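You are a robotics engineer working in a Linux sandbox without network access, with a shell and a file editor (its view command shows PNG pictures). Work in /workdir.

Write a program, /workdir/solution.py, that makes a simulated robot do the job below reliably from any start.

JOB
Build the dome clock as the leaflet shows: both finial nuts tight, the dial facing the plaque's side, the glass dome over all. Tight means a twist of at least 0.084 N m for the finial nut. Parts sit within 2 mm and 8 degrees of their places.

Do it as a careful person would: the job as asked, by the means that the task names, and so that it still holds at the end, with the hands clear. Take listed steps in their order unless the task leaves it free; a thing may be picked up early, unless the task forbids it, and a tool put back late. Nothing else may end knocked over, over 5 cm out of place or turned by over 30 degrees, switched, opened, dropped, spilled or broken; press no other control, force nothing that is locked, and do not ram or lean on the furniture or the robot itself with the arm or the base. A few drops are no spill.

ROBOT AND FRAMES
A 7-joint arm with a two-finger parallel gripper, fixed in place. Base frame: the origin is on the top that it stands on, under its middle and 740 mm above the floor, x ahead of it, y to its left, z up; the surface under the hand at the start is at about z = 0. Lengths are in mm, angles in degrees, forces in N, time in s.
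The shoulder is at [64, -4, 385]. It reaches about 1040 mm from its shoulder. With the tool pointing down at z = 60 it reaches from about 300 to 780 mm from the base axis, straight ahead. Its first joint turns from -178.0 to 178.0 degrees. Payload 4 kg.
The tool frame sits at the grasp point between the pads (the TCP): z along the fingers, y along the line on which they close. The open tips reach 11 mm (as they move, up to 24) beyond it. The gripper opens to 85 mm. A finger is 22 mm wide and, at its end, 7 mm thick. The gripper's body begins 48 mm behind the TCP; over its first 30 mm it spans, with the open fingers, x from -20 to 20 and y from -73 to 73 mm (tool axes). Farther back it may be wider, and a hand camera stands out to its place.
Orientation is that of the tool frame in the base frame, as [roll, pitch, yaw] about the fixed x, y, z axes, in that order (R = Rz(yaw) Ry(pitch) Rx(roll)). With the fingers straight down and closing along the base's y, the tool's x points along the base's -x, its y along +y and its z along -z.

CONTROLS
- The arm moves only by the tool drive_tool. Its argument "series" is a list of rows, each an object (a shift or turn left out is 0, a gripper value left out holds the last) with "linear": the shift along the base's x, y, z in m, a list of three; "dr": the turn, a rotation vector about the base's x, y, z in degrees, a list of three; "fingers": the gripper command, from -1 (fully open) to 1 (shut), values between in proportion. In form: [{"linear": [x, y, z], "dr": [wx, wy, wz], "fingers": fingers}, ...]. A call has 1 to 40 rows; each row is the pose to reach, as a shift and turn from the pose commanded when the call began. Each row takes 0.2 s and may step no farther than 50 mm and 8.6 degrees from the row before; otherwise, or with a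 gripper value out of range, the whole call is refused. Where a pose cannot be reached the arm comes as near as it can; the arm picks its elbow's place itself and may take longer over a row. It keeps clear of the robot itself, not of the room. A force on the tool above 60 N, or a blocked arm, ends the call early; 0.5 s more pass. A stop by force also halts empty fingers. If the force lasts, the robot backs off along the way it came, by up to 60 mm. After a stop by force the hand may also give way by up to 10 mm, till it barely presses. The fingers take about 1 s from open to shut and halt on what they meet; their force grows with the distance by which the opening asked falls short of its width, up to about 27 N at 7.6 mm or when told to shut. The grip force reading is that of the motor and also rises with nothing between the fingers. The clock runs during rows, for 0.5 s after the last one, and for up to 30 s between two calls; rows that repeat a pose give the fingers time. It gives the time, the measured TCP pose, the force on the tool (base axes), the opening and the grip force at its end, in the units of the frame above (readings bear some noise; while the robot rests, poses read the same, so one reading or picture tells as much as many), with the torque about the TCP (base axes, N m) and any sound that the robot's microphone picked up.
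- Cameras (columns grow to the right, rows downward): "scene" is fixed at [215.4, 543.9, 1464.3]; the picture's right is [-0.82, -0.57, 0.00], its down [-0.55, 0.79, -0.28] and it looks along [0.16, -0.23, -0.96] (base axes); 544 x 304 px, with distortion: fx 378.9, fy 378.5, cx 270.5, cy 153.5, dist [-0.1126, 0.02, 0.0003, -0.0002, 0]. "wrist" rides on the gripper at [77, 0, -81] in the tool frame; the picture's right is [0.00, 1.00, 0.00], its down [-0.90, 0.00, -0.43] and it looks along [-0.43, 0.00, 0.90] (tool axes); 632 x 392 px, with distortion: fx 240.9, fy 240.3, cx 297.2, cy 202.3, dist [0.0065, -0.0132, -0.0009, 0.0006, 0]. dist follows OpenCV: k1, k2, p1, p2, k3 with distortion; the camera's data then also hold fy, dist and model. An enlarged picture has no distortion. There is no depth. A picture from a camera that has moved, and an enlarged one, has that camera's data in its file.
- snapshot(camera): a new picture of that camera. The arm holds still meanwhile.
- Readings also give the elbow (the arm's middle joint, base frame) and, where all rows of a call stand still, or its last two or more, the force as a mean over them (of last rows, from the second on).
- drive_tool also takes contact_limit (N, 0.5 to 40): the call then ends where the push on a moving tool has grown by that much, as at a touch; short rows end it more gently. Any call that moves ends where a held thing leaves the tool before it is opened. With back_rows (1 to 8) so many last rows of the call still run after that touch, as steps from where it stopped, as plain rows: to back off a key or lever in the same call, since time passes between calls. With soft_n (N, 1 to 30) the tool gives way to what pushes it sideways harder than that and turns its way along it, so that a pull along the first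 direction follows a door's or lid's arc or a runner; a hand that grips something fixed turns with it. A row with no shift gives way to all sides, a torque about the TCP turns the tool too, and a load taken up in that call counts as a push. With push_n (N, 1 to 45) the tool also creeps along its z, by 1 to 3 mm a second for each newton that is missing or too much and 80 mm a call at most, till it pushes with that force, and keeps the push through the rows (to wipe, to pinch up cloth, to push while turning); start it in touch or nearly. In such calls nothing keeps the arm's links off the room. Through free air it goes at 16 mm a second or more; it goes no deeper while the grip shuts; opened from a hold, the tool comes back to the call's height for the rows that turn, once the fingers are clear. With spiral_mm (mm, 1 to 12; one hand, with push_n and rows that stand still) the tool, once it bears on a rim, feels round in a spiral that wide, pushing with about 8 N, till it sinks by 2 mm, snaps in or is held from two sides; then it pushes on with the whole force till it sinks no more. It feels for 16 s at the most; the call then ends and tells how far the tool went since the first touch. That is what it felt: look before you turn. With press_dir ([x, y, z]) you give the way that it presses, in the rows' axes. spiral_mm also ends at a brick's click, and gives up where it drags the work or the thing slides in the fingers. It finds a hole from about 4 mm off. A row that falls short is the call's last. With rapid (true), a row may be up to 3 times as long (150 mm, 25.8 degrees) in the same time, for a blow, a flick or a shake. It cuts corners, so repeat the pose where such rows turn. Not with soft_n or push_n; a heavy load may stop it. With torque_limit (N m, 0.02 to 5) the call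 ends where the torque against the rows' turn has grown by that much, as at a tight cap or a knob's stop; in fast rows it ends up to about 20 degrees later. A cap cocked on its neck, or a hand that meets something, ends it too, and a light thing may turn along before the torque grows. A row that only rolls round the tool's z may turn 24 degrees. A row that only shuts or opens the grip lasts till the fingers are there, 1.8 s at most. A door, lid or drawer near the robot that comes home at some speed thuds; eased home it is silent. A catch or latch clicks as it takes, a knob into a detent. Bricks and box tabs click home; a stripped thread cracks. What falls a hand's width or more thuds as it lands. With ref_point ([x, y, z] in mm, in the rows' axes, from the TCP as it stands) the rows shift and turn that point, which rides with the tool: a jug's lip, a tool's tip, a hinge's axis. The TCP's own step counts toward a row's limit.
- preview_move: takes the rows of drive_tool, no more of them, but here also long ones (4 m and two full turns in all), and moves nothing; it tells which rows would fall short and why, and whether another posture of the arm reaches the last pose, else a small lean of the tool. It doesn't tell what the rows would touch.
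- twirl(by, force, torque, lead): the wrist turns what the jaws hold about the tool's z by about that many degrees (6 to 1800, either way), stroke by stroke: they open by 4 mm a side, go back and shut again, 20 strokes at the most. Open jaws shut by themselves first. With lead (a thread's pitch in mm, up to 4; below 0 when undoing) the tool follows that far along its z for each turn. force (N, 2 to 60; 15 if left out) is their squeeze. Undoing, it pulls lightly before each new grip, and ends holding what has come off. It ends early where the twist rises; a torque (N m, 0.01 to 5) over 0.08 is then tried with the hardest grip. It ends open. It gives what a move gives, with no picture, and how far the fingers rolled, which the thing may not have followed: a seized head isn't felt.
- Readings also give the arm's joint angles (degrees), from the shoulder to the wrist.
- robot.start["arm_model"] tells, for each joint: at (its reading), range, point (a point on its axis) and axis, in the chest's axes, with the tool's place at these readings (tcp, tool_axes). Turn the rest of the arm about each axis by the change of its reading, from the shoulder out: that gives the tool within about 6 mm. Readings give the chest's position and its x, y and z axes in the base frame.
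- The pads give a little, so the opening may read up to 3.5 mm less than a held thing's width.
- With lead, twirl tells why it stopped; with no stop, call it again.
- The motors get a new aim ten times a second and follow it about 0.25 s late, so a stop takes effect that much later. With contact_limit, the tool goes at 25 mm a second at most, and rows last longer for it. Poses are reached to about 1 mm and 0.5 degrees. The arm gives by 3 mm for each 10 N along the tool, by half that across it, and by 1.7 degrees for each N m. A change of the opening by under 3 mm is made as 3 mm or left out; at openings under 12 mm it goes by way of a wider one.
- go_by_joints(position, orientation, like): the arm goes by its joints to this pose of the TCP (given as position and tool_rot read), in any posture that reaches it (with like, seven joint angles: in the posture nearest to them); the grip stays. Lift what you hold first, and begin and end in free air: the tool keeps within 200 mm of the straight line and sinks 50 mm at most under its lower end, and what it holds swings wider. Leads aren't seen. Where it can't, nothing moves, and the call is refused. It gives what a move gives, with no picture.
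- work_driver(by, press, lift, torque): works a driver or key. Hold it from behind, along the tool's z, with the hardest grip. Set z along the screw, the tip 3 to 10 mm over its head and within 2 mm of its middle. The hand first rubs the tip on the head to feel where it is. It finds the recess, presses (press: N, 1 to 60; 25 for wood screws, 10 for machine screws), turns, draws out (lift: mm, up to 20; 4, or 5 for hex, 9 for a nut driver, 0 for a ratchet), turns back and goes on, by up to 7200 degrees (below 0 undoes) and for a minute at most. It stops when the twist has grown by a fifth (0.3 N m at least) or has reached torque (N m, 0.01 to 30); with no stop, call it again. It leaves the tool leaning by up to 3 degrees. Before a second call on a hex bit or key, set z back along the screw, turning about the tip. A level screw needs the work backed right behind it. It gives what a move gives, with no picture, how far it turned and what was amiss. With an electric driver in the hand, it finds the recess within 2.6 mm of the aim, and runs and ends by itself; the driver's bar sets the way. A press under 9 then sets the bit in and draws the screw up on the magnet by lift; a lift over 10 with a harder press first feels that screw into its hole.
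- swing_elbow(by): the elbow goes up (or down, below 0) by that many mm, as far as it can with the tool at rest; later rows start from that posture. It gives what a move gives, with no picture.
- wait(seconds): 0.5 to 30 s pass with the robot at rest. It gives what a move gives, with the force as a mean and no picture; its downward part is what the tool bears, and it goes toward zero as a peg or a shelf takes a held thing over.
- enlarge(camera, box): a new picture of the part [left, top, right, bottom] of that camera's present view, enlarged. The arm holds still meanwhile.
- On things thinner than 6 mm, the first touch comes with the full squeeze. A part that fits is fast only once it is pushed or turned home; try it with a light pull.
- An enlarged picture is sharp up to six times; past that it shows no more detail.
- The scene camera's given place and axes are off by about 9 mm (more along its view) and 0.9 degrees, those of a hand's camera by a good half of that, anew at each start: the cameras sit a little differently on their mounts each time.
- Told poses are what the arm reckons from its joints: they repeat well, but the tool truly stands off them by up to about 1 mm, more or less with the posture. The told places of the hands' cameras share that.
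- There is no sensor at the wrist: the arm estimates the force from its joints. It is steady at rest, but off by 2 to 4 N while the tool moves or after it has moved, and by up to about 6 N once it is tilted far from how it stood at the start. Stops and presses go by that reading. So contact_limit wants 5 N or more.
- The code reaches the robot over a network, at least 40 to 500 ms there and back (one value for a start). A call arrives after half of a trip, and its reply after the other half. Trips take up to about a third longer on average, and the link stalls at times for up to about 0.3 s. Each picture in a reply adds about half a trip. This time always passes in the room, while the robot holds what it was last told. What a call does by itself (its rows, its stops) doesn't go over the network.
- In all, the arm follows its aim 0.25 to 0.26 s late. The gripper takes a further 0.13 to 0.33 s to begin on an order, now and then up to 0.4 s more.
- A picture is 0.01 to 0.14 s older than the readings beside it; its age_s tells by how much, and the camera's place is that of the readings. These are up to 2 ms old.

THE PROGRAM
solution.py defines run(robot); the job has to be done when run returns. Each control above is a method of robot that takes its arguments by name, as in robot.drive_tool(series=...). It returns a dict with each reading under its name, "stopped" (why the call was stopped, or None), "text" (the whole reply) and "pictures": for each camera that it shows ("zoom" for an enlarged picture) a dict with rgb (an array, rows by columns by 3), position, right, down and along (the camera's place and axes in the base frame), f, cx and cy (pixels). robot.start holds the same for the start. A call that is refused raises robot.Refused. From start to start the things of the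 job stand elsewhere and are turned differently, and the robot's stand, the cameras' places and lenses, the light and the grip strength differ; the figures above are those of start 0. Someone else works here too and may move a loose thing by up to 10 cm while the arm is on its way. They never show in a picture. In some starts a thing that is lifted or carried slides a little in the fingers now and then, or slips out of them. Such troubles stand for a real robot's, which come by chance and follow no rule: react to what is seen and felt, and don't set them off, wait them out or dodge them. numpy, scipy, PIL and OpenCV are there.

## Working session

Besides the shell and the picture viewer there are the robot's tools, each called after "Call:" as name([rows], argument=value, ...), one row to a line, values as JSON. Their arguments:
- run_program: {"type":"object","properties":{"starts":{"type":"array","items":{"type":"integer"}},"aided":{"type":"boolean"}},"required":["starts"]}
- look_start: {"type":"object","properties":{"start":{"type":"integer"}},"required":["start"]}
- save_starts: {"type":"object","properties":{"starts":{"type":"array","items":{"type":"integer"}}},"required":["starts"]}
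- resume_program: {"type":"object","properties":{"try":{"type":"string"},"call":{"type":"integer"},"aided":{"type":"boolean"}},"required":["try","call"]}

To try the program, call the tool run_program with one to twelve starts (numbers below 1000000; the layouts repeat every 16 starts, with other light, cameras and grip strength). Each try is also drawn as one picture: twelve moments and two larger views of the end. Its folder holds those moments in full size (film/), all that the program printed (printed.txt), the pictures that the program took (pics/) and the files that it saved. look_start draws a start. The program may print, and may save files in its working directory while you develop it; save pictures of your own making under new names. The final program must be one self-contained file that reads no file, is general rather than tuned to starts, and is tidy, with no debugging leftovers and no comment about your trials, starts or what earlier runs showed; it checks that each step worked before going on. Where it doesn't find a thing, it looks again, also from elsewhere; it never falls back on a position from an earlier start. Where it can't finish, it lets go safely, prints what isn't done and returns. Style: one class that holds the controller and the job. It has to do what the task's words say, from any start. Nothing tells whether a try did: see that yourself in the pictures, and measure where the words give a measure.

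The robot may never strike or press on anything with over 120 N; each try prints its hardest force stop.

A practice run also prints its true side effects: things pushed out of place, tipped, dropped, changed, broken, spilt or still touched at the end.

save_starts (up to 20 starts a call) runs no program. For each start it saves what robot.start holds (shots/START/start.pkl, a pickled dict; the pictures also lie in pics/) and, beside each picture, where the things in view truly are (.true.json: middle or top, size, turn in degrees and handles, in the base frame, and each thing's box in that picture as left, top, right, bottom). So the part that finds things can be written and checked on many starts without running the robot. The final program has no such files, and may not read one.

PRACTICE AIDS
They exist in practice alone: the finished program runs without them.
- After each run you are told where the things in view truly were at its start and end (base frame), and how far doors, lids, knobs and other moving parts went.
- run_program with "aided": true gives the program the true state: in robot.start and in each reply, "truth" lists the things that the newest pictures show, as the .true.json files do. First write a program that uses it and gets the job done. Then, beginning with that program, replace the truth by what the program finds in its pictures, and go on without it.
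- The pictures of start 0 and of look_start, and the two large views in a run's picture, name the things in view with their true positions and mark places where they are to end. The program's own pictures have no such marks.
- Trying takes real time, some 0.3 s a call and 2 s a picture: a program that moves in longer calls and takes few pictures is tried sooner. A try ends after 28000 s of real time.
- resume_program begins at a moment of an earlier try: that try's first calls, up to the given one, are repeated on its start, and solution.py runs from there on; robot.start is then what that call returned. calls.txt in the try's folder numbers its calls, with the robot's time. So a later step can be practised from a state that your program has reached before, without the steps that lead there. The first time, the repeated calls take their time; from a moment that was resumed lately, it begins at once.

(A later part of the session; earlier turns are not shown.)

```bash
cd /workdir; sed -n 1,330p dev/p5.py
```

```text
# ------------------------------------------------------------------------------------ the worker

SEEN, LIKELY, SURE = 0.22, 0.31, 0.35  # shares of the edges of a model that have to be confirmed
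EMPTY = 1.0
MARGIN = 12.0
LOOSE_TOP, ALL_TOP = 84.0, 292.0
SIGHT = unit([-0.57, 0, 0.82])
TORQUES, STROKE, PITCH = [0.125] * 17 + [0.105] * 13, 150, 0.8
DOME_ENTRY = 6.1
LEVEL = (30, 30, 0.05, 0.02, 0.02, 15)


class Thing:
    """Something on the table. Its seat is its pose on the clock's base, once it has been put there."""

    def __init__(self, kind, pose):
        self.kind, self.pose, self.seat = kind, pose, None
        self.staged = False


class Clockmaker:
    """Controls the arm and builds the clock."""

    def __init__(self, robot):
        self.robot = robot
        self.held = self.grip = None
        self.read(robot.start)
        self.lenses = robot.start["pictures"]
        self.lens = self.lenses["wrist"]
        self.mount = inverse(self.tool) @ camera_pose(self.lens)
        self.mounts = []
        self.correction = np.eye(4)
        self.floor = 0.0
        self.shunned, self.balks = [], 0
        self.dice = np.random.default_rng(1)
        self.forget()

    def forget(self):
        """Starts with no knowledge of the work place."""
        self.mat, self.table, self.wall = np.eye(4), np.array([-np.inf, np.inf]), np.inf
        self.things, self.lost, self.bumped = [Thing(STAND, np.eye(4))], [], False

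    # ------------------------------------------------------------------------------- moving

    def read(self, reply, aim=None):
        """Takes in a reply. The aim is the pose that the arm is now told to hold, if it got there."""
        self.tool = shift(reply["position"])
        self.tool[:3, :3] = Rotation.from_euler("xyz", reply["tool_rot"], degrees=True).as_matrix()
        self.gap = reply["finger_gap"]
        self.joints = np.array(reply["joint angles"], float)
        self.force = np.array(reply["contact_force"], float)
        stopped = reply.get("stopped")
        if aim is not None and not stopped and np.linalg.norm(aim[:3, 3] - self.tool[:3, 3]) > 5:
            stopped = "it fell short"
        if stopped and aim is not None:
            self.shunned.append(aim)
        self.aim = self.tool if stopped or aim is None else aim
        thing = self.held
        if thing and (stopped or self.gap > EMPTY):
            thing.pose = self.tool @ self.grip.hold
        if thing and self.gap <= EMPTY:
            self.held = self.grip = None
            self.lose(thing)
            raise Trouble(f"the {thing.kind.name} slipped out of the fingers")
        return stopped

    def glide(self, goal, step=25.0, **options):
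        """Moves the tool along a straight line. Returns why it was stopped, if it was."""
        way, rotation = goal[:3, 3] - self.aim[:3, 3], twist(self.aim, goal)
        count = min(38, int(max(np.linalg.norm(way) / step, np.linalg.norm(rotation) / 6)) + 1)
        shares = np.minimum(np.arange(1, count + 3) / count, 1)
        rows = [{"linear": (way * s / 1000).tolist(), "dr": (rotation * s).tolist()} for s in shares]
        return self.read(self.robot.drive_tool(series=rows, **options), goal)

    def lower(self, goal, step):
        """Glides until the tool touches something. The force reading is rough, so a touch has to be felt twice."""
        return self.glide(goal, step, contact_limit=7) and self.glide(goal, step, contact_limit=7)

    def misgivings(self, T):
        """A cost for a pose of the tool that is like those which it has failed to get to."""
        return 40 * sum(np.linalg.norm((T - U)[:2, 3]) < 30 and np.abs(T - U)[:3, :3].max() < 0.3 for U in self.shunned)

    def rise(self, height, step=25.0):
        self.check(self.glide(shift(Z * height) @ self.aim, step))

    def withdraw(self):
        """Rises until the fingers can open and shut freely."""
        cloud = self.obstacles()
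        start = self.stand_off(self.aim, cloud)
        for height in range(0, 240, 15):
            if all(self.clear(shift(Z * height) @ start, gap, cloud, grip=self.grip, leeway=np.inf) for gap in (10, 50, 85)):
                break
        if start is not self.aim:
            self.glide(start)
        if height:
            self.glide(shift(Z * height) @ self.aim)

    def open_to(self, gap):
        if abs(gap - self.gap) > 1.5:
            self.read(self.robot.drive_tool(series=[{"fingers": float(np.clip(1 - gap / 42.5, -1, 1))}]), self.aim)

    def obstacles(self, but=()):
        """Points on everything that the hand has to keep clear of."""
        return np.concatenate([carry(thing.pose, thing.kind.shape.cloud) for thing in self.things
                               if thing is not self.held and thing not in but])

    def over_table(self, points, margin):
        """Which points lie over the known part of the table, grown by a margin, and short of the wall behind it."""
        local = carry(inverse(self.mat), points)[..., :2]
        return np.all((local > self.table[0] - margin) & (local < self.table[1] + margin), axis=-1) & (local[..., 1] < self.wall)

    def bodies(self, tool, gap, grip):
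        """The model, the pose and the corners of the hand, and of the held thing if its grip is given."""
        bodies = [(hand(round(gap)), tool)] + ([(self.held.kind.shape, tool @ grip.hold)] if grip else [])
        return [(shape, T, carry(T, shape.corners)) for shape, T in bodies]

    def overstep(self, corners):
        """How far some points stick out of the room that the hand may use."""
        local = carry(inverse(self.mat), corners)[:, :2]
        off_table = np.maximum(self.table[0] - local, local - self.table[1]).max() - 100
        near_arm = np.minimum(85 - np.linalg.norm((corners - SHOULDER)[:, :2], axis=1), corners[:, 2] - 90).max()
        return max(off_table, near_arm, local[:, 1].max() - self.wall, self.floor - corners[:, 2].min())

    def clear(self, tool, gap, cloud, margin=MARGIN, below=MARGIN, grip=None, leeway=0.0):
        """Whether the hand, and the held thing if its grip is given, can come straight down to a pose."""
        return not any(np.any(corners[:, 2] - below < self.support(corners, 2)) or self.overstep(corners) > leeway
                       or touches(shape, T, cloud, margin, below) for shape, T, corners in self.bodies(tool, gap, grip))

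    def stand_off(self, T, cloud):
        """Where to rise from a pose or to come down to it: at the pose itself or, close to the robot, farther out."""
        out = (T[:3, 3] - SHOULDER) * [1, 1, 0]
        for _ in range(int(190 - np.linalg.norm(out)) // 10 if T[2, 3] < 150 else 0):
            farther = shift(10 * unit(out) + 4 * Z) @ T
            if not self.clear(farther, self.gap, cloud, 1, 1, self.grip, np.inf):
                break
            T = farther
        return T

    def station(self, joints, tool):
        """A pose that the arm may pass on its way, with the joint angles there."""
        overstep = max(self.overstep(corners) for _, _, corners in self.bodies(tool, self.gap, self.grip))
        return Record(joints=joints, tool=tool, overstep=overstep)

    def lifts(self, T, joints, cloud):
        """The clear stations straight above a pose, as high as the arm rises with ease."""
        stations, allowed = [], np.maximum(excess(joints) + 2, -3)
        for height in np.arange(0, max(520 - T[2, 3], 1), 25):
            above = shift(Z * height) @ T
            joints, previous = nudged(joints, above), joints
            strain = np.max(excess(joints) - allowed)
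            awkward = strain > 0 or np.abs(joints - previous).max() > 25 or joints[5] * previous[5] < 25
            if strain > 8 or awkward and stations and stations[-1].overstep <= 0:
                break
            if self.clear(above, self.gap, cloud, grip=self.grip, leeway=np.inf):
                stations.append(self.station(joints, above))
        least = min((station.overstep for station in stations), default=0)
        return [station for station in stations if station.overstep <= max(least + 3, 0)]

    def passage(self, a, b, cloud, margin=MARGIN):
        """Whether the arm stays clear while its joints go straight from one station to another."""
        leeway = max(a.overstep, b.overstep, -5) + 5
        count = np.abs(b.joints - a.joints).max() / 3 + np.linalg.norm(b.tool[:3, 3] - a.tool[:3, 3]) / 12
        for share in np.arange(1, count + 2) * 0.618034 % 1:
            elbow, wrist, tool = limbs(a.joints + share * (b.joints - a.joints))
            if not (self.clear(tool, self.gap, cloud, margin, margin, self.grip, leeway) and passes(elbow, wrist, cloud)):
                return False
        return True

    def direct(self, ups, downs, cloud):
        """The lowest pair of stations, one out of each of two lists, with a clear passage between them."""
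        for level in sorted(station.tool[2, 3] for station in ups + downs):
            pair = [next((s for s in stations if s.tool[2, 3] >= level), stations[-1]) for stations in (ups, downs)]
            if self.passage(*pair, cloud):
                return pair

    def detour(self, ups, downs, cloud):
        """A clear way from one of some stations to one of some others, by stations picked at random."""
        def apart(a, b):
            return np.linalg.norm(a.joints - b.joints)

        vias = []
        for first, second, elbow, lean, last in self.dice.uniform([-120, -20, 45, -15, -160], [80, 45, 125, 50, 160], (250, 5)):
            joints = np.array([first, second, 0, elbow, 0, 180 - second - elbow - lean, last])
            tool = limbs(joints)[2]
            if excess(joints).max() < 0 and self.clear(tool, self.gap, cloud, grip=self.grip):
                vias.append(self.station(joints, tool))
        trees = [[[station] for station in stations[::-3]] for stations in (ups, downs)]
        for via in sorted(vias, key=lambda via: apart(via, ups[-1]) + apart(via, downs[-1])):
            links = [next((way + [via] for way in sorted(tree, key=lambda way: apart(way[-1], via))[:4]
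                           if self.passage(way[-1], via, cloud)), None) for tree in trees]
            if all(links):
                return links[0] + links[1][-2::-1]
            for tree, link in zip(trees, links):
                tree += [link] if link else []

    def follow(self, start, way, cloud):
        """Rises by way of a pose to the first of some stations and passes the others. Tells whether the arm complied."""
        for T in (start, way[0].tool):
            stopped = np.linalg.norm(T[:3, 3] - self.aim[:3, 3]) > 1.5 and self.glide(T)
            if stopped:
                self.check("force" in stopped and stopped)
                return False
        way = [self.station(nudged(self.joints, self.aim), self.aim)] + way[1:]
        if not self.passage(way[0], way[1], cloud, MARGIN - 4):
            return False
        for joints in np.concatenate([legs(a.joints, b.joints) for a, b in zip(way, way[1:])]):
            tool = limbs(joints)[2]
            orientation = Rotation.from_matrix(tool[:3, :3]).as_euler("xyz", degrees=True)
            try:
                reply = self.robot.go_by_joints(position=tool[:3, 3].tolist(), orientation=orientation.tolist(),
                                                like=joints.tolist())
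            except self.robot.Refused:
                return False
            self.check(self.read(reply, tool))
        return True

    def work_free(self, cloud):
        """Glides a little towards the middle of the arm's reach, from where more ways are open to it."""
        def unease(T):
            return abs(np.linalg.norm((T[:3, 3] - SHOULDER)[:2]) - 450) + abs(T[2, 3] - 300) / 2 + 2 * angle(T[:3, 2], -Z)

        ends, leeway = [self.aim], max(self.station(self.joints, self.aim).overstep, 0)
        for step, spin in self.dice.normal(0, [[6], [1.2]], (60, 2, 3)):
            line = (placed(turn(k * spin) @ self.aim, self.aim[:3, 3] + k * step) for k in range(1, 11))
            ends += takewhile(lambda T: self.clear(T, self.gap, cloud, 5, 5, self.grip, leeway), line)
        self.lower(min(ends, key=unease), 10)

    def travel(self, goal):
        """Goes up, across and down to a pose, clear of everything that is known."""
        cloud = self.obstacles()
        end = self.stand_off(goal, cloud)
        for setbacks in range(6):
            self.balks += 1
            if self.balks % 4 == 0:
                self.work_free(cloud)
            start, joints = self.stand_off(self.aim, cloud), posture(end, self.joints)[0]
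            ups = self.lifts(start, self.joints, cloud)[:1 if setbacks % 2 else None]
            downs = [] if joints is None else self.lifts(end, joints, cloud)
            way = ups and downs and (setbacks < 2 and self.direct(ups, downs, cloud) or self.detour(ups, downs, cloud))
            if way and self.follow(start, way, cloud):
                self.balks = 0
                for T in [goal] if end is goal else [end, goal]:
                    self.check(self.glide(T))
                return
            if not way and not setbacks % 2:
                break
        self.shunned.append(goal)
        raise NoWay("there is no clear way for the arm")

    def reach(self, goal):
        """Travels to a pose if there is a clear way to it, and tells whether there was."""
        try:
            self.travel(goal)
        except NoWay:
            return False
        return True

    def check(self, stopped):
        if stopped:
            self.bumped = True
            raise Trouble(f"a move was stopped: {stopped}")

    # ------------------------------------------------------------------------------ looking

    def picture(self, box=None, camera="wrist"):
        """An undistorted view of a box of a camera's picture, or of all of it."""
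        height, width = self.lenses[camera]["rgb"].shape[:2]
        box = [0, 0, width, height] if box is None else [int(v) for v in box]
        shot = self.robot.enlarge(camera=camera, box=box)["pictures"]["zoom"]
        told = camera_pose(shot)
        on_hand = camera == "wrist"
        if on_hand:
            self.mounts.append(inverse(self.tool) @ told)
            self.tool = told @ inverse(self.mount)
        return Record(rgb=np.asarray(shot["rgb"]), told=told, pose=told @ self.correction if on_hand else told,
                      f=shot["f"], centre=np.array([shot["cx"], shot["cy"]]),
                      blockers=[(hand(round(self.gap), False), self.tool, 0.8)] if on_hand else [])

    def close_up(self, place, size):
        """An enlarged view of what lies within some distance of a place."""
        lens = Record(pose=self.tool @ self.mount @ self.correction, f=self.lens["f"],
                      centre=np.array([self.lens["cx"], self.lens["cy"]]))
        pixel, depth = project(lens, place)
        whole = np.array(self.lens["rgb"].shape[1::-1])
        half = whole * np.clip(size * lens.f / depth / whole[1], 1 / 12, 1 / 2)
        pixel = np.clip(pixel, half, whole - half)
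        return self.picture(np.r_[pixel - half, pixel + half])

    def look(self, place, size, count, slant, distance, but=(), seen=()):
        """Enlarged views of a place from several sides, if possible at a slant from the vertical and at a distance."""
        cloud, others = self.obstacles(), self.others(*but)
        target = place + size / 3 * np.array([[0, 0, 0], X, -X, Y, -Y])
        options = []
        for towards, lean, farther in product(range(0, 360, 15), range(-40, 61, 10), (1, 1.25, 1.6)):
            T = pointing(towards, lean)
            sight = T[:3, :3] @ SIGHT
            T = placed(T, place - farther * distance * sight - T[:3, :3] @ self.mount[:3, 3])
            cost = abs(angle(sight, -Z) - slant) + 30 * (farther - 1) + 0.2 * max(lean, 0)
            if cost < 60:
                joints, awkward = posture(T, self.joints)
                options += [(cost + 0.3 * awkward, T, sight, joints)] * (joints is not None)
        views, apart, failures = [], 1.6 * slant * np.sin(np.pi / max(count, 3)), 0
        while options and len(views) < count and failures < 8:
            sights = [place - view.pose[:3, 3] for view in [*seen, *views]]
            options.sort(key=lambda o: -o[0] - 0.03 * np.abs(o[3] - self.joints).sum() - self.misgivings(o[1])
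                         - sum(max(0.0, apart - angle(o[2], sight)) for sight in sights))
            while options:
                _, T, _, _ = options.pop()
                eye = carry(T, self.mount[:3, 3])
                if (self.clear(T, self.gap, cloud, grip=self.grip)
                        and not any(hidden(target, eye, shape, at).sum() > 1 for shape, at, _ in others)):
                    if self.reach(T):
                        views.append(self.close_up(place, size))
                    else:
                        failures += 1
                    break
        return views

    def overlook(self, place, towards, height=340):
        """Takes the hand high over a place, or as near to that as it comes with ease. Tells whether it got there."""
        out = (np.asarray(place) - SHOULDER) * [1, 1, 0]
        place = SHOULDER * [1, 1, 0] + unit(out) * np.clip(np.linalg.norm(out), 310, 620) + Z * height
        poses = [pointing(towards + extra, 0, place) for extra in (0, 15, -15, 30, -30)]
        poses.sort(key=lambda T: posture(T, self.joints)[1] + angle(T[:3, 0], heading(towards)) / 2)
        return any(self.reach(T) for T in poses)

    def survey(self):
        """Pictures of the whole work place from above everything on it."""
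```

```bash
cd /workdir; sed -n 330,580p dev/p5.py; cat dev/p4b.py
```

```text
        """Pictures of the whole work place from above everything on it."""
        stations = [(x, -50 * s, 90 * s) for s in SIDES for x in (-260, 0, 260)] + [(-100, 0, 0), (100, 0, 180)]
        stations = [(carry(self.mat, [x, y, 0]), bearing(self.mat[:3, 0]) + towards) for x, y, towards in stations]
        stations.sort(key=lambda station: wrap(station[1] - bearing(station[0] - SHOULDER)))
        views, aside = [], self.dice.uniform(-25, 25, 3) * [1, 1, 0]
        self.floor = ALL_TOP
        for place, towards in stations:
            if self.overlook(place + aside, towards):
                views += [self.picture(box) for box in self.tiles()]
        self.floor = 0.0
        return views

    def get_bearings(self):
        """Finds the work mat, surveys the table and calibrates the hand camera. Returns the views of the survey."""
        self.floor = ALL_TOP
        if self.aim[2, 3] < 270:
            self.glide(shift(Z * (300 - self.aim[2, 3])) @ self.aim)
        self.open_to(85)
        wide = [self.picture(camera="scene"), self.picture()]
        away = shift(SHOULDER) @ turn(Z, min(MAST - 15 - self.joints[0], 0)) @ shift(-SHOULDER)
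        self.glide(shift(Z * (360 - self.aim[2, 3])) @ away @ self.aim)
        centre = find_mat(wide)[0][:3, 3]
        for extra in (120, 0, -120):
            self.overlook(centre, bearing(centre - SHOULDER) + extra, 360)
            wide.append(self.picture())
        self.mat, self.wood = find_mat(wide)
        views = wide[2:] + self.survey()
        mount = np.mean(self.mounts[:4] + self.mounts[4::4], axis=0)
        self.mount = frame(mount[:3, 0], mount[:3, 2], mount[:3, 3])
        self.correction, spots = calibrate(views)
        self.table = np.percentile((spots - self.mat[:2, 3]) @ self.mat[:2, :2], [0.3, 99.7], axis=0)
        for view in views:
            view.pose = view.told @ self.correction
        self.sight_fingers(views[6::4])
        return views

    def sight_fingers(self, views):
        """Refines the hand camera's calibration by where some views show the wide open fingers."""
        camera = self.mount @ self.correction
        fits = [fit(TIPS, np.eye(4), [Record(rgb=view.rgb, f=view.f, centre=view.centre, pose=camera, blockers=[])],
                    (), (2, 1.2, 0.7, 0.35, 0.2), (3, 3, 3, 0.01, 0.01, 0.01), count=400) for view in views]
        offsets = [T[:3, 3] * [1, 0, 1] for T, share, _ in fits if share > 0.4]
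        if len(offsets) > 2:
            self.correction = inverse(self.mount) @ shift(-np.median(offsets, axis=0)) @ camera

    def tiles(self):
        """The whole picture of the hand camera, and three boxes that show its clear part twice as large."""
        height, width = self.lens["rgb"].shape[:2]
        corners = [(0, 0.08 * height), (0.45 * width, 0.08 * height), (0.22 * width, 0.4 * height)]
        return [None] + [(x, y, x + width / 2, y + height / 2) for x, y in corners]

    # ------------------------------------------------------------------------ knowing the place

    def others(self, *but):
        """The known things that may hide something, as models, poses and margins."""
        return [(thing.kind.shape, thing.pose, -0.5 if thing.kind in BOARDS else 1.0) for thing in self.things
                if thing is not self.held and thing not in but]

    def support(self, points, margin=0.0):
        """The height of what things would lie on at some points: the table, a board or the plate of the clock's base."""
        height = np.zeros(np.shape(points)[:-1])
        for thing in self.things:
            if thing.kind is BASE:
                height[np.linalg.norm((points - thing.pose[:3, 3])[..., :2], axis=-1) < 47 + margin] = PLATE_TOP
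            if thing.kind in BOARDS:
                local = np.abs(carry(inverse(thing.pose), points)[..., :2])
                height[np.all(local < thing.kind.shape.hulls[0].high[:2] + margin, axis=-1)] = BOARD_TOP
        return height

    def the(self, kind):
        """The one thing of a kind."""
        for thing in self.things:
            if thing.kind is kind:
                return thing
        raise Trouble(f"the {kind.name} has not been found")

    def clock(self):
        """The base and the parts that are seated on it."""
        return [thing for thing in self.things if thing.seat is not None]

    def missing(self):
        """The kinds of the parts whose places aren't known, one for each part."""
        kinds = [BASE] + [kind for kind, _ in STEPS]
        for thing in self.things:
            if thing.kind in kinds:
                kinds.remove(thing.kind)
        return kinds

    def standing(self, kind, T, views, slack=LEVEL):
        """The pose of a thing that stands near pose T, with the share and the length of its edges that views confirm."""
        views = best_views(views, carry(T, kind.shape.middle), self.others())
        pose, share, length = fit(kind.shape, T, views, self.others(), (6, 3, 1.5, 0.8), slack, count=300)
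        return Record(kind=kind, pose=pose, share=share, length=length)

    def find_boards(self, views):
        """Finds the two boards, and the parts that stand in their holders."""
        points = grid(-420, 421, -138, 139, 3.0, BOARD_TOP, self.mat)
        scores = consensus(views, "wood", self.wood, points, self.others())
        for kind in BOARDS:
            a, b = kind.shape.hulls[0].high[:2]
            guesses = patches(scores, points, lambda x, y: np.maximum(abs(x) - a, abs(y) - b), 10, range(-90, 90, 4))
            boards = [self.standing(kind, T @ turn(Z, spin), views) for T in guesses for spin in (0, 180)]
            for board in boards:
                board.parts = [self.standing(part, board.pose @ at, views) for owner, part, at in HOLDERS if owner is kind]
            board = max(boards, key=lambda board: board.share + np.mean([part.share for part in board.parts]))
            self.things.append(Thing(kind, board.pose))
            for part in board.parts:
                self.admit(part, SEEN)
            scores[self.support(points) > 0] = -1

    def find_leaflet(self, views):
        points = grid(-520, 520, -480, 480, 3.0, 0, self.mat)
        scores = consensus(views, "paper", self.wood, points, self.others())
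        guesses = patches(scores, points, lambda x, y: np.maximum(abs(x) - 212, np.where(y < 20, -y, 99)), 20,
                          range(-40, 41, 2))
        pose = max((self.standing(LEAFLET, T, views) for T in guesses), key=lambda found: found.share).pose
        self.things.append(Thing(LEAFLET, pose))
        self.wall = carry(inverse(self.mat) @ pose, LEAFLET.shape.corners)[:, 1].max()
        self.table[1, 1] = self.wall - 40

    def find_dome(self, views):
        """Looks for the dome by its knob. It stands level, or askew with its rim on something low."""
        knob, points = DOME.holds[0][0], self.whole_table()
        scores = consensus(views, "brass", self.wood, points + knob, self.others())
        scores[~self.over_table(points, 40)] = -1
        options = []
        for T in patches(scores, points, lambda x, y: np.hypot(x, y) - 11, 10, [0]):
            options += [self.standing(DOME, shift(Z * height) @ T, views) for height in (0, BOARD_TOP)]
            for degrees in range(0, 360, 45):
                askew = shift(knob + 9 * Z) @ T @ turn(heading(degrees), 7) @ shift(-knob)
                found = self.standing(DOME, askew, views, (30, 30, 10, 5, 5, 0.1))
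                options += [found] * int(angle(found.pose[:3, 2], Z) > 2)
        self.admit(max((found for found in options if found.length > 150), key=lambda found: found.share, default=None), SEEN)

    def find_dome_again(self):
        """Looks whether the dome has been moved, which a bump may mean."""
        self.bumped = False
        dome, views = self.the(DOME), self.survey()
        self.things.remove(dome)
        self.find_dome(views)
        self.things += [dome] * (DOME in self.missing())

    def find_base(self, views, points):
        """Looks for the clock's base by its brass plate and its plaque."""
        points = points + Z * PLATE_TOP
        scores = consensus(views, "brass", self.wood, points, self.others())
        for T in patches(scores, points, lambda x, y: np.hypot(x, y) - 48, 12, [0]):
            middle = self.standing(BASE, T, views).pose[:3, 3]
            ring = np.array([[middle + 63 * heading(degrees) + 8 * Z for degrees in range(360)]])
            plaque = ndimage.uniform_filter1d(consensus(views, "brass", self.wood, ring)[0], 33, mode="wrap").argmax()
            found = self.standing(BASE, shift(middle) @ turn(Z, plaque + 90), views)
            if found.length > 150 and self.admit(found, SEEN):
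                self.things[-1].seat = np.eye(4)
                return

    def find_clock(self):
        """Finds the base again after it has been moved, with all that is on it."""
        base, clock = self.the(BASE), self.clock()
        self.floor = 50 + max(-lowest(thing.kind.shape, OVER @ thing.pose) for thing in clock)
        views = self.look(base.pose[:3, 3], 190, 4, 22, 450, but=self.things)
        self.floor = 0.0
        rest = [thing for thing in self.things if thing not in clock]
        self.things = list(rest)
        self.find_base(views, grid(-200, 200, -200, 200, 2.5, 0, base.pose))
        found, self.things = self.clock(), rest + clock
        if found:
            self.note(base, found[0].pose)

    def blobs(self, views, points, colour):
        """Where the views agree on a colour that no known thing explains, as middles and areas, largest first."""
        scores = consensus(views, colour, self.wood, points + (7 + self.support(points))[..., None] * Z, self.others())
        scores[~self.over_table(points, 15)] = -1
        labels, count = ndimage.label(ndimage.gaussian_filter(scores, 0.8) > -0.3)
        cell = np.linalg.norm(points[0, 1] - points[0, 0]) ** 2
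        found = [(points[labels == label].mean(axis=0), np.sum(labels == label) * cell) for label in range(1, count + 1)
                 if scores[labels == label].max() > 0]
        return sorted((blob for blob in found if blob[1] > 45), key=lambda blob: -blob[1])

    def admit(self, found, enough):
        """Notes a thing that has been recognised, if enough of its edges were seen, and returns it."""
        if found and found.share > enough:
            kind, pose = found.kind, found.pose
            middle = carry(pose, kind.shape.middle)
            if kind in (BALL, PLINTH, COLUMN) and pose[2, 2] < 0:
                pose = pose @ shift(2 * kind.shape.middle) @ OVER
            if kind is CREST and abs(pose[2, 1]) > 0.995:
                pose = shift(middle) @ swing(pose[:3, 1], Z * pose[2, 1]) @ shift(-middle) @ pose
            self.things.append(Thing(kind, pose))
            return self.things[-1]

    def identify(self, spot, kinds):
        """Looks closely at a spot and notes which of some kinds of thing is there."""
        size, others = 8 + 1.3 * max(kind.shape.radius for kind in kinds), self.others()
        views = self.look(spot + (0.4 * size + self.support(spot)) * Z, size, 3, 40, 215)
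        if len(views) > 1:
            guesses = [found for kind, height in product(kinds, {float(self.support(spot, 12 * s)) for s in SIDES})
                       for found in by_colour(kind, spot + Z * height, views, others, self.wood)]
            holders = [(kind, self.the(board).pose @ at) for board, kind, at in HOLDERS if kind in kinds]
            hints = [(kind, T) for kind, T in holders if np.linalg.norm(T[:3, 3] - spot) < 40]
            return self.admit(recognise(guesses, hints, views, others), LIKELY)

    def scan_clock(self):
        """Looks for a missing part on the flat tops of the clock, against which it shows only by its edges."""
        base = self.the(BASE)
        tops = [(thing.pose, hull.high) for thing in self.clock() if thing.kind in (BASE, PLATFORM, MOVEMENT)
                for hull in thing.kind.shape.hulls if min(hull.high[:2]) > 10]
        spots = [carry(T, corner * [x / 2, y / 2, 1]) for T, corner in tops for x, y in product(SIDES, SIDES)]
        middle = np.mean(spots, axis=0) + 10 * Z
        views = self.look(middle, 50 + middle[2] / 2, 6, 35, 200 + middle[2], but=self.clock())
        if len(views) > 2:
            guesses = [found for kind in dict.fromkeys(self.missing()) if kind is not DOME for spot in spots
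                       for found in by_edges(kind, spot, views, self.others(base))]
            self.admit(recognise(guesses, [], views, self.others()), SURE)

    def scan(self, views, points):
        """Looks for the missing parts wherever the views show something new, within a grid of points on the table."""
        if BASE in self.missing():
            self.find_base(views, points)
        if DOME in self.missing():
            self.find_dome(views)
        if {BASE, DOME} & set(self.missing()):
            return  # the hand has to stay high until the tall things are known
        empty = [np.full(3, np.inf)]
        self.floor = LOOSE_TOP
        for colour in ["brass"] * 3 + ["ivory"]:
            if any(kind.colour == colour for kind in self.missing()):
                for spot, area in self.blobs(views, points, colour)[:20]:
                    kinds = [kind for kind in dict.fromkeys(self.missing()) if kind not in (BASE, DOME)
                             and kind.colour == colour and (kind is COLUMN or 0.33 * kind.shape.radius ** 2 < area)]
                    if kinds and cdist([spot], empty).min() > 5 and not self.identify(spot, kinds):
                        empty.append(spot)
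        self.floor = 0.0

    def whole_table(self):
        return grid(-620, 620, -480, 480, 2.5, 0, self.mat)

    def take_stock(self):
        """Finds everything on the table, with further surveys if something is missing."""
        self.forget()
        views = self.get_bearings()
        self.find_leaflet(views)
        self.find_base(views, self.whole_table())
        self.find_boards(views)
        self.scan(views, self.whole_table())
        for _ in range(2):
            if self.missing():
                self.scan(self.survey(), self.whole_table())
        if {BASE, DOME} & set(self.missing()):
            raise Trouble("the base and the dome have not both been found")


def find_hole(ball, views, others):
    """The likeliest direction of a ball's hole, and how plainly the views show its rims there."""
    count = 4000
    tilt = np.arccos(np.linspace(-0.999, 0.9, count))
    axes = Rotation.from_euler("yz", np.column_stack([tilt, 2.39996 * np.arange(count)])).as_matrix().transpose(0, 2, 1)
    around = np.array([heading(degrees) for degrees in range(0, 360, 18)])
    rims = np.concatenate([radius * around - depth * Z for radius, depth in ((4, 7.5), (2.9, 7.5), (2.1, 6.7))]) @ axes
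    along = np.tile(np.cross(Z, around), (3, 1)) @ axes
    scores = np.zeros(count)
    for view in views:
        middle = carry(fit(BALL.shape, ball, [view], others, (1, 0.5, 0.25), (1, 1, 1, 0.1, 0.1, 0.1))[0], 7.5 * Z)
        eye = unit(view.pose[:3, 3] - middle)
        pixels, depth, normal = (values.reshape(count, 60, -1) for values in
                                 edge_geometry(view, shift(middle), rims.reshape(-1, 3), along.reshape(-1, 3)))
        scale = view.f / depth.mean()
        smooth = channels(view, 0.35 * scale)
        detail = (channels(view, 0.1 * scale) - smooth) / (smooth[..., :1] + 25)
        step = np.linalg.norm(np.subtract(*(sample(detail, pixels + s * 0.16 * scale * normal) for s in SIDES)), axis=-1)
        facing = (-axes[:, 2] @ eye > 0.15)[:, None] | ((rims @ eye > 0) & (np.arange(60) < 20))
        length = np.linalg.norm(np.cross(along, eye), axis=-1) * facing * (np.linalg.norm(np.cross(rims, eye), axis=-1) < 8)
        scores += np.sum(length * (step ** 2 / (step ** 2 + 0.05 ** 2) - 0.3), axis=1)
    return -axes[scores.argmax(), 2], scores.max()


# -------------------------------------------------------------------------------------- gripping

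LEANS = np.arange(-40, 70, 2)


@lru_cache(None)
def grips(kind):
    """The ways to hold a kind of thing: its pose in the hand, its width there, the least opening that passes, and a cost."""
    ways = []
    for (point, across, width, depths), pitch, offset in product(kind.holds, range(-170, 171, 5), (0, 3.5, -3.5, 7, -7)):
        for depth, skew in product(depths, (0, 18, -18) if kind is NUT else (0,)):
            hold = (shift(offset, 0, fingertip(width) - depth) @ turn(Y, 180 + pitch) @ turn(X, skew)
                    @ turn(Z, 90 - across) @ shift(-point))
            x, y, z = carry(hold, kind.shape.cloud).T
            askew = 0.17 * abs(skew)
            if not np.any((abs(x) < 12) & (abs(y) > (width + askew) / 2 + 1.5) & (z < fingertip(width) + 1)):
                cost = (0.2 * offset ** 2 + (60 if kind is NUT else 12) * (depths[0] / depth - 1) + 0.1 * abs(pitch)
                        + 3 * abs(skew) + 20 * (width != kind.holds[0][2]))
                ways.append(Record(hold=hold, point=point, width=width + askew, least=width + askew - 4.5, pitch=pitch, cost=cost))
    return ways


def rough_grips(thing):
    """Further ways to hold a thing just as it lies, with level jaws that meet it on opposite sides."""
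    cloud, ways = carry(thing.pose, thing.kind.shape.cloud), []
    middle = cloud.mean(axis=0)
    for towards, lean, offset, height in product(range(0, 360, 10), range(-20, 61, 20), range(-28, 29, 7), (0, 4, 9, 18, 30)):
        height += cloud[:, 2].min() + 1.4 + 11 * np.sin(np.radians(abs(lean))) - middle[2]
        tips = pointing(towards, lean, middle + offset * heading(towards) + height * Z)
        points = carry(inverse(tips), cloud)
        points = points[(np.abs(points[:, 0]) < 11.5) & (points[:, 2] < 0.5)]
        firm = points[(np.abs(points[:, 0]) < 9.5) & (points[:, 2] < -1.8)]
        if len(firm):
            low, high = points[:, 1].min(), points[:, 1].max()
            sides = [firm[np.abs(firm[:, 1] - side) < 0.6] for side in (low, high)]
            width = round(high - low)
            if 3 < width < 70 and all(map(len, sides)):
                askew = cdist(sides[0][:, ::2], sides[1][:, ::2]).min() / width
                point = carry(tips, (sides[0].mean(axis=0) + sides[1].mean(axis=0)) / 2)
                tool = tips @ shift(0, (low + high) / 2, -fingertip(width))
                cost = 80 * askew + 1.5 * np.linalg.norm((point - middle)[:2]) + 60 / -firm[:, 2].min() + 0.1 * abs(lean)
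                ways += [Record(hold=inverse(tool) @ thing.pose, point=carry(inverse(thing.pose), point), width=width,
                                least=width / 2 - 1, pitch=lean, cost=cost)] * int(askew < 0.65)
    return ways


def coaxial(grip):
    """Whether a grip holds a thing so that the wrist turns it about its own axis."""
    return abs(grip.hold[0, 3]) < 1.5 and angle(grip.hold[:3, 2], -Z) < 4


def lowest(shape, T):
    return (shape.corners @ T[2, :3]).min() + T[2, 3]


@lru_cache(None)
def undersides(width):
    """For each lean of the tool, which way is up in the hand, and how far the hand reaches down as it lets go."""
    tools = [pointing(0, lean) for lean in LEANS]
    return np.array([T[2, :3] for T in tools]), np.array([lowest(hand(round(width)), T) for T in tools])


def releases(kind, grip):
    """For each lean of the tool, how badly a held thing would stand if set down so, and the TCP's height for that."""
    ups, hand_bottom = undersides(grip.width)
    bottom = (carry(grip.hold, kind.shape.corners) @ ups.T).min(axis=0)
    tilt = np.degrees(np.arccos(np.clip(ups @ grip.hold[:3, 2], -1, 1)))
    drop = np.maximum(bottom - hand_bottom + 1.3, 0.5)
    cost = np.where(tilt < kind.settles, 30 * tilt / max(kind.settles, 1), 100 + np.maximum(np.abs(tilt - 80) / 2, 4 * (tilt - 100)))
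    if kind is CREST:
        cost = 100 + 3 * np.abs(tilt - 90) + np.degrees(np.arccos(np.abs(ups @ grip.hold[:3, 1]).clip(0, 1)))
    return cost + 4 * drop ** 2 + 0.1 * np.abs(LEANS), drop - bottom
```

```bash
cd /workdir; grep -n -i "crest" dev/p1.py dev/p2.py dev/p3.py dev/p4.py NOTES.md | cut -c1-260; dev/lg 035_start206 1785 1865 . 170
```

```text
dev/p2.py:94:CREST = Kind("crest", model(
dev/p2.py:123:           (RIGHT_BOARD, PLATFORM, shift(-0.9, -29.8, 19)), (RIGHT_BOARD, CREST, shift(43.3, 29.7, 20.1))]
dev/p2.py:130:         + [(MOVEMENT, shift(0, 0, 89.5)), (CREST, shift(0, 0, 139.5)), (DOME, shift(0, 0, 13.7))])
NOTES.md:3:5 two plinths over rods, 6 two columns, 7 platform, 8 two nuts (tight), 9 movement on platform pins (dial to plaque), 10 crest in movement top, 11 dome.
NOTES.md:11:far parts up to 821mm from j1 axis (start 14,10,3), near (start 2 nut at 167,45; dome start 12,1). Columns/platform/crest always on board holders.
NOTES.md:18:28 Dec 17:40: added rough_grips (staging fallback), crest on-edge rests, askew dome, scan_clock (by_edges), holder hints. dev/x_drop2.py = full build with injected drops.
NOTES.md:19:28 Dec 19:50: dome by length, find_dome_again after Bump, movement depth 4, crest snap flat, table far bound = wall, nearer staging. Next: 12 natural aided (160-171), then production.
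[1786] . drive 4 [401 -56 90] [179 -0 -134] F [-0 -0 0] g 13 q [-10 40 0 126 0 14 -124]
[1787] . drive 3 [401 -56 75] [179 -0 -134] F [0 0 1] g 13 q [-10 43 0 126 -1 11 -124]
[1788] fit refit crest [1785 1788] d [-1.13 0.66 -0.06] w [ 0. 0. -0.71] share 0.45 len 64
[1789] . drive 5 L7} [400 -55 65] [179 -0 -134] F [0 0 -0] g 13 q [-9 44 0 126 -1 10 -124]
[1790] . drive 8 L7} [400 -55 49] [179 -0 -135] F [2 0 -0] g 13 q [-9 47 0 126 -2 7 -124]
[1791] . drive 1 [400 -55 49] [179 -0 -135] F [2 0 0] g 4 q [-9 47 0 126 -2 7 -124]
[1792] . drive 8 [400 -55 72] [179 -0 -135] F [1 0 -1] g 4 q [-9 43 0 126 -2 11 -124]
[1793] fit settle crest [1793] d [-0.03 0.73 -0.03] w [-0. 0.09 0.16] share 0.47 len 23
[1793] == insert crest cpu 258
[1794] . go_by 0 [565 97 207] [179 0 -164] F [0 0 -1] g 4 q [29 42 32 89 -26 56 -154]
[1795] . drive 3 [565 96 182] [179 0 -164] F [0 0 1] g 4 q [28 44 30 91 -27 53 -152]
[1796] fit settle crest [1796] d [ 0.38 -0.02 0.19] w [-0.01 0.85 -0. ] share 0.46 len 24
[1797] fit refit base [1797] d [ 0.51 -0.26 -0.27] w [-0.01 0.01 0.39] share 0.63 len 743
[1797] fit refit movement [1796] d [0.26 0.21 0 ] w [-0. 0. -0.14] share 0.54 len 79
[1798] . drive 5 [566 96 177] [179 0 -164] F [0 0 0] g 4 q [28 44 30 91 -28 51 -152]
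[1799] fit settle crest [1799] d [0 0.02 0.08] w [-0. 0.63 0. ] share 0.48 len 24
[1800] fit refit base [1800] d [-0.14 0.12 -0.12] w [-0.02 -0.01 1 ] share 0.67 len 797
[1800] fit refit movement [1799] d [-0.09 0.17 0.02] w [-0. 0. -0.23] share 0.52 len 79
[1801] . drive 4 [566 97 175] [179 1 -163] F [0 0 0] g 4 q [28 44 30 92 -28 50 -151]
[1802] . drive 11 L6} [566 97 174] [179 1 -163] F [0 0 1] g 4 q [28 44 30 92 -28 50 -151] STOP row 7: touch
[1803] . drive 5 [566 96 180] [179 1 -162] F [1 0 -1] g 4 q [28 44 30 92 -28 50 -150]
[1804] fit settle crest [1804] d [ 0.06 -0.01 0.03] w [ 0.01 -0.16 -0.01] share 0.49 len 25
[1805] fit refit base [1805] d [-0.12 -0.06 -0 ] w [-0.02 -0. 0.07] share 0.62 len 726
[1805] fit refit movement [1804] d [-0.08 -0 -0.01] w [ 0. 0. -0.18] share 0.50 len 76
[1806] . drive 4 [566 96 177] [179 1 -162] F [1 0 0] g 4 q [28 44 30 92 -28 50 -150]
[1807] fit settle crest [1807] d [-0.08 0.03 -0.12] w [-0. 0.91 0.01] share 0.57 len 29
[1808] fit refit base [1808] d [0.03 0.04 0 ] w [-0.02 -0.01 -0.02] share 0.67 len 814
[1808] fit refit movement [1807] d [-0.09 -0.11 -0.04] w [ 0. -0. -0.16] share 0.51 len 78
[1809] . drive 4 [565 96 175] [179 2 -162] F [0 0 1] g 4 q [28 43 30 94 -28 48 -150]
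[1810] . drive 11 L10} [565 96 174] [179 2 -162] F [-0 -0 1] g 4 q [28 44 30 94 -28 49 -150] STOP row 10: touch
[1811] . drive 5 [566 96 180] [179 2 -163] F [0 1 -0] g 4 q [29 43 30 93 -28 49 -151]
[1812] fit settle crest [1812] d [ 0. 0.03 -0.03] w [ 0. -0.07 -0.01] share 0.42 len 22
[1813] fit refit base [1813] d [ 0.29 -0.43 -0.18] w [-0.01 -0.01 0.06] share 0.64 len 761
[1813] fit refit movement [1812] d [0.27 0.13 0.13] w [-0. 0.01 -0.25] share 0.52 len 67
[1814] . drive 4 [566 96 177] [179 2 -163] F [0 0 -0] g 4 q [28 43 30 93 -28 49 -150]
[1815] fit settle crest [1815] d [ 0 -0.02 0.03] w [ 0.01 -0.39 -0.01] share 0.52 len 26
[1816] fit refit base [1816] d [-0.46 0.34 -0.14] w [-0.01 0.01 -0.12] share 0.65 len 775
[1816] fit refit movement [1815] d [ 0.13 -0.14 0.07] w [ 0. 0.01 -0.16] share 0.56 len 85
[1817] . drive 4 [566 96 175] [179 1 -163] F [0 -0 -0] g 4 q [28 44 30 93 -28 50 -151]
[1818] . drive 11 L10} [567 96 174] [179 1 -163] F [0 -0 0] g 4 q [28 44 30 92 -28 50 -151] STOP row 10: touch
[1819] . drive 4 [566 96 180] [179 1 -163] F [1 1 -1] g 4 q [29 43 30 92 -28 50 -151]
[1820] fit settle crest [1820] d [ 0.07 -0.02 0.06] w [ 0. -0.43 -0. ] share 0.46 len 23
[1821] fit refit base [1821] d [0.34 0.02 0.11] w [-0.02 -0.01 -0.03] share 0.66 len 795
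[1821] fit refit movement [1820] d [ 0.02 -0.01 0.05] w [ 0. 0. -0.05] share 0.55 len 70
[1822] . drive 4 [567 96 177] [179 1 -163] F [0 0 -0] g 4 q [28 44 30 92 -28 51 -151]
[1823] fit settle crest [1823] d [-0. 0.01 -0.05] w [0. 0.23 0.01] share 0.49 len 24
[1824] fit refit base [1824] d [-0.03 -0.16 0.14] w [-0.02 -0. 0.01] share 0.67 len 791
[1824] fit refit movement [1823] d [-0.12 -0.06 0.01] w [ 0. -0. -0.08] share 0.59 len 86
[1825] . drive 4 [566 96 175] [179 1 -163] F [0 0 -0] g 4 q [28 44 30 92 -28 50 -151]
[1826] . drive 11 L10} [566 96 174] [179 1 -163] F [-0 1 9] g 4 q [28 44 30 92 -28 50 -151]
[1827] . drive 6 [567 96 180] [179 1 -163] F [1 -0 -0] g 4 q [29 44 30 92 -28 50 -151]
[1828] fit settle crest [1828] d [ 0.05 -0.01 0.04] w [-0. -0 -0. ] share 0.49 len 25
[1829] fit refit base [1829] d [-0.18 0.25 -0.19] w [-0.01 0. 0.02] share 0.65 len 767
[1829] fit refit movement [1828] d [ 0.19 -0.03 0.11] w [-0. 0. -0.03] share 0.56 len 72
[1830] . drive 4 [567 96 177] [179 0 -163] F [1 0 0] g 4 q [28 44 30 91 -28 52 -152]
[1831] fit settle crest [1831] d [ 0.01 -0.01 -0.03] w [-0. -0.05 -0. ] share 0.44 len 22
[1832] fit refit base [1832] d [ 0. -0.04 0.22] w [-0.01 -0.01 0.13] share 0.67 len 787
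[1832] fit refit movement [1831] d [-0.11 0.07 0.03] w [-0. -0. -0.12] share 0.60 len 90
[1833] . drive 3 [567 96 175] [179 0 -163] F [1 -0 0] g 4 q [28 45 30 91 -28 52 -151]
[1834] . drive 11 L10} [568 97 174] [179 0 -163] F [0 -0 0] g 4 q [28 45 30 91 -28 52 -152] STOP row 10: touch
[1835] . drive 5 [567 97 180] [179 0 -163] F [0 0 -1] g 4 q [29 44 31 91 -28 52 -152]
[1836] fit settle crest [1836] d [0.07 0.02 0.03] w [ 0. -0.19 0.01] share 0.47 len 23
[1837] fit refit base [1837] d [ 0.24 -0.09 -0.14] w [-0.01 0. -0.19] share 0.68 len 806
[1837] fit refit movement [1836] d [-0.01 -0 0.01] w [ 0. -0. -0.02] share 0.55 len 69
[1838] . drive 4 [567 97 177] [179 0 -164] F [1 -0 -0] g 4 q [29 44 31 91 -28 52 -152]
[1839] fit settle crest [1839] d [-0.06 -0.02 -0.09] w [-0. 0.58 0.01] share 0.56 len 26
[1840] fit refit base [1840] d [0.03 0.16 0.17] w [-0.01 -0.01 0.12] share 0.67 len 802
[1840] fit refit movement [1839] d [0.13 0.02 0.04] w [ 0. 0. -0.05] share 0.56 len 84
[1841] . drive 4 [567 97 175] [179 0 -164] F [1 0 -1] g 4 q [29 44 31 92 -28 51 -152]
[1842] . drive 11 L10} [567 97 174] [179 1 -164] F [0 -0 7] g 4 q [29 44 30 92 -28 51 -152]
[1843] . drive 6 [567 97 180] [179 0 -164] F [-0 0 -1] g 4 q [29 44 31 91 -28 52 -152]
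[1844] fit settle crest [1844] d [ 0.01 0. -0.05] w [-0. 0.25 0.01] share 0.48 len 24
[1845] fit refit base [1845] d [-0.09 -0.31 -0.19] w [-0.01 -0. 0. ] share 0.67 len 788
[1845] fit refit movement [1844] d [-0.14 0.01 0.02] w [-0. -0. -0.02] share 0.55 len 71
[1846] . drive 4 [567 97 177] [179 0 -164] F [0 0 -1] g 4 q [29 44 31 92 -28 51 -152]
[1847] fit settle crest [1847] d [ 0.04 0.01 -0.01] w [-0. 0.01 0.01] share 0.58 len 27
[1848] fit refit base [1848] d [ 0.09 0 -0.06] w [-0.01 0.01 -0.01] share 0.67 len 787
[1848] fit refit movement [1847] d [ 0.03 -0.02 0.03] w [-0. 0. -0.02] share 0.60 len 91
[1849] . drive 4 [567 97 175] [179 0 -164] F [0 0 -0] g 4 q [29 44 31 92 -28 51 -152]
[1850] . drive 11 L10} [567 97 174] [179 0 -164] F [0 0 0] g 4 q [29 45 31 92 -28 51 -152] STOP row 11: touch
[1851] . drive 5 [567 97 180] [179 0 -164] F [0 -0 -0] g 4 q [29 44 31 92 -28 52 -152]
[1852] fit settle crest [1852] d [0.07 0.01 0.02] w [-0. 0.09 0. ] share 0.51 len 25
[1853] fit refit base [1853] d [-0.05 -0.31 0.17] w [-0.01 -0. -0.04] share 0.68 len 822
[1853] fit refit movement [1852] d [ 0.02 -0.03 0.03] w [ 0. 0. -0.03] share 0.56 len 71
[1854] . drive 4 [567 97 177] [179 1 -164] F [0 0 -0] g 4 q [29 44 31 92 -28 50 -151]
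[1855] fit settle crest [1855] d [-0.01 0.03 -0.02] w [-0. -0.61 0.01] share 0.55 len 27
[1856] fit refit base [1856] d [-0.17 0.24 -0.14] w [-0. 0. 0.02] share 0.62 len 743
[1856] fit refit movement [1855] d [-0 -0.08 -0. ] w [ 0. -0. -0.01] share 0.58 len 87
[1857] . drive 4 [566 97 175] [179 0 -164] F [-0 0 -0] g 4 q [29 44 31 92 -28 51 -152]
[1858] . drive 11 L10} [566 97 174] [179 0 -164] F [0 0 0] g 4 q [29 44 31 92 -29 51 -151] STOP row 11: touch
[1859] . drive 5 [567 97 180] [179 0 -164] F [0 -0 -2] g 4 q [29 44 31 91 -28 52 -152]
[1859] !! TROUBLE in insert the crest does not go on
[1859] !! TROUBLE in assemble the crest does not go on
[1859] == recover cpu 260
[1860] . drive 3 [567 96 195] [179 0 -164] F [1 1 -1] g 4 q [29 43 32 91 -27 54 -152]
[1860] == set_down cpu 260
[1861] . drive 4 [567 96 220] [179 0 -164] F [0 1 0] g 4 q [30 41 33 89 -26 57 -153]
[1862] . go_by 0 [529 156 177] [165 2 -98] F [1 0 -0] g 4 q [24 48 19 81 -22 68 -96]
[1863] . go_by 0 [488 204 157] [171 28 -36] F [0 -0 0] g 4 q [18 56 6 73 -20 78 -39]
[1864] . go_by 0 [456 239 161] [-144 26 39] F [1 -0 -0] g 4 q [12 63 -8 65 -17 88 18]
[1865] . go_by 0 [440 256 183] [-126 -19 85] F [0 -1 -0] g 4 q [8 71 -20 56 -15 100 77]
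```

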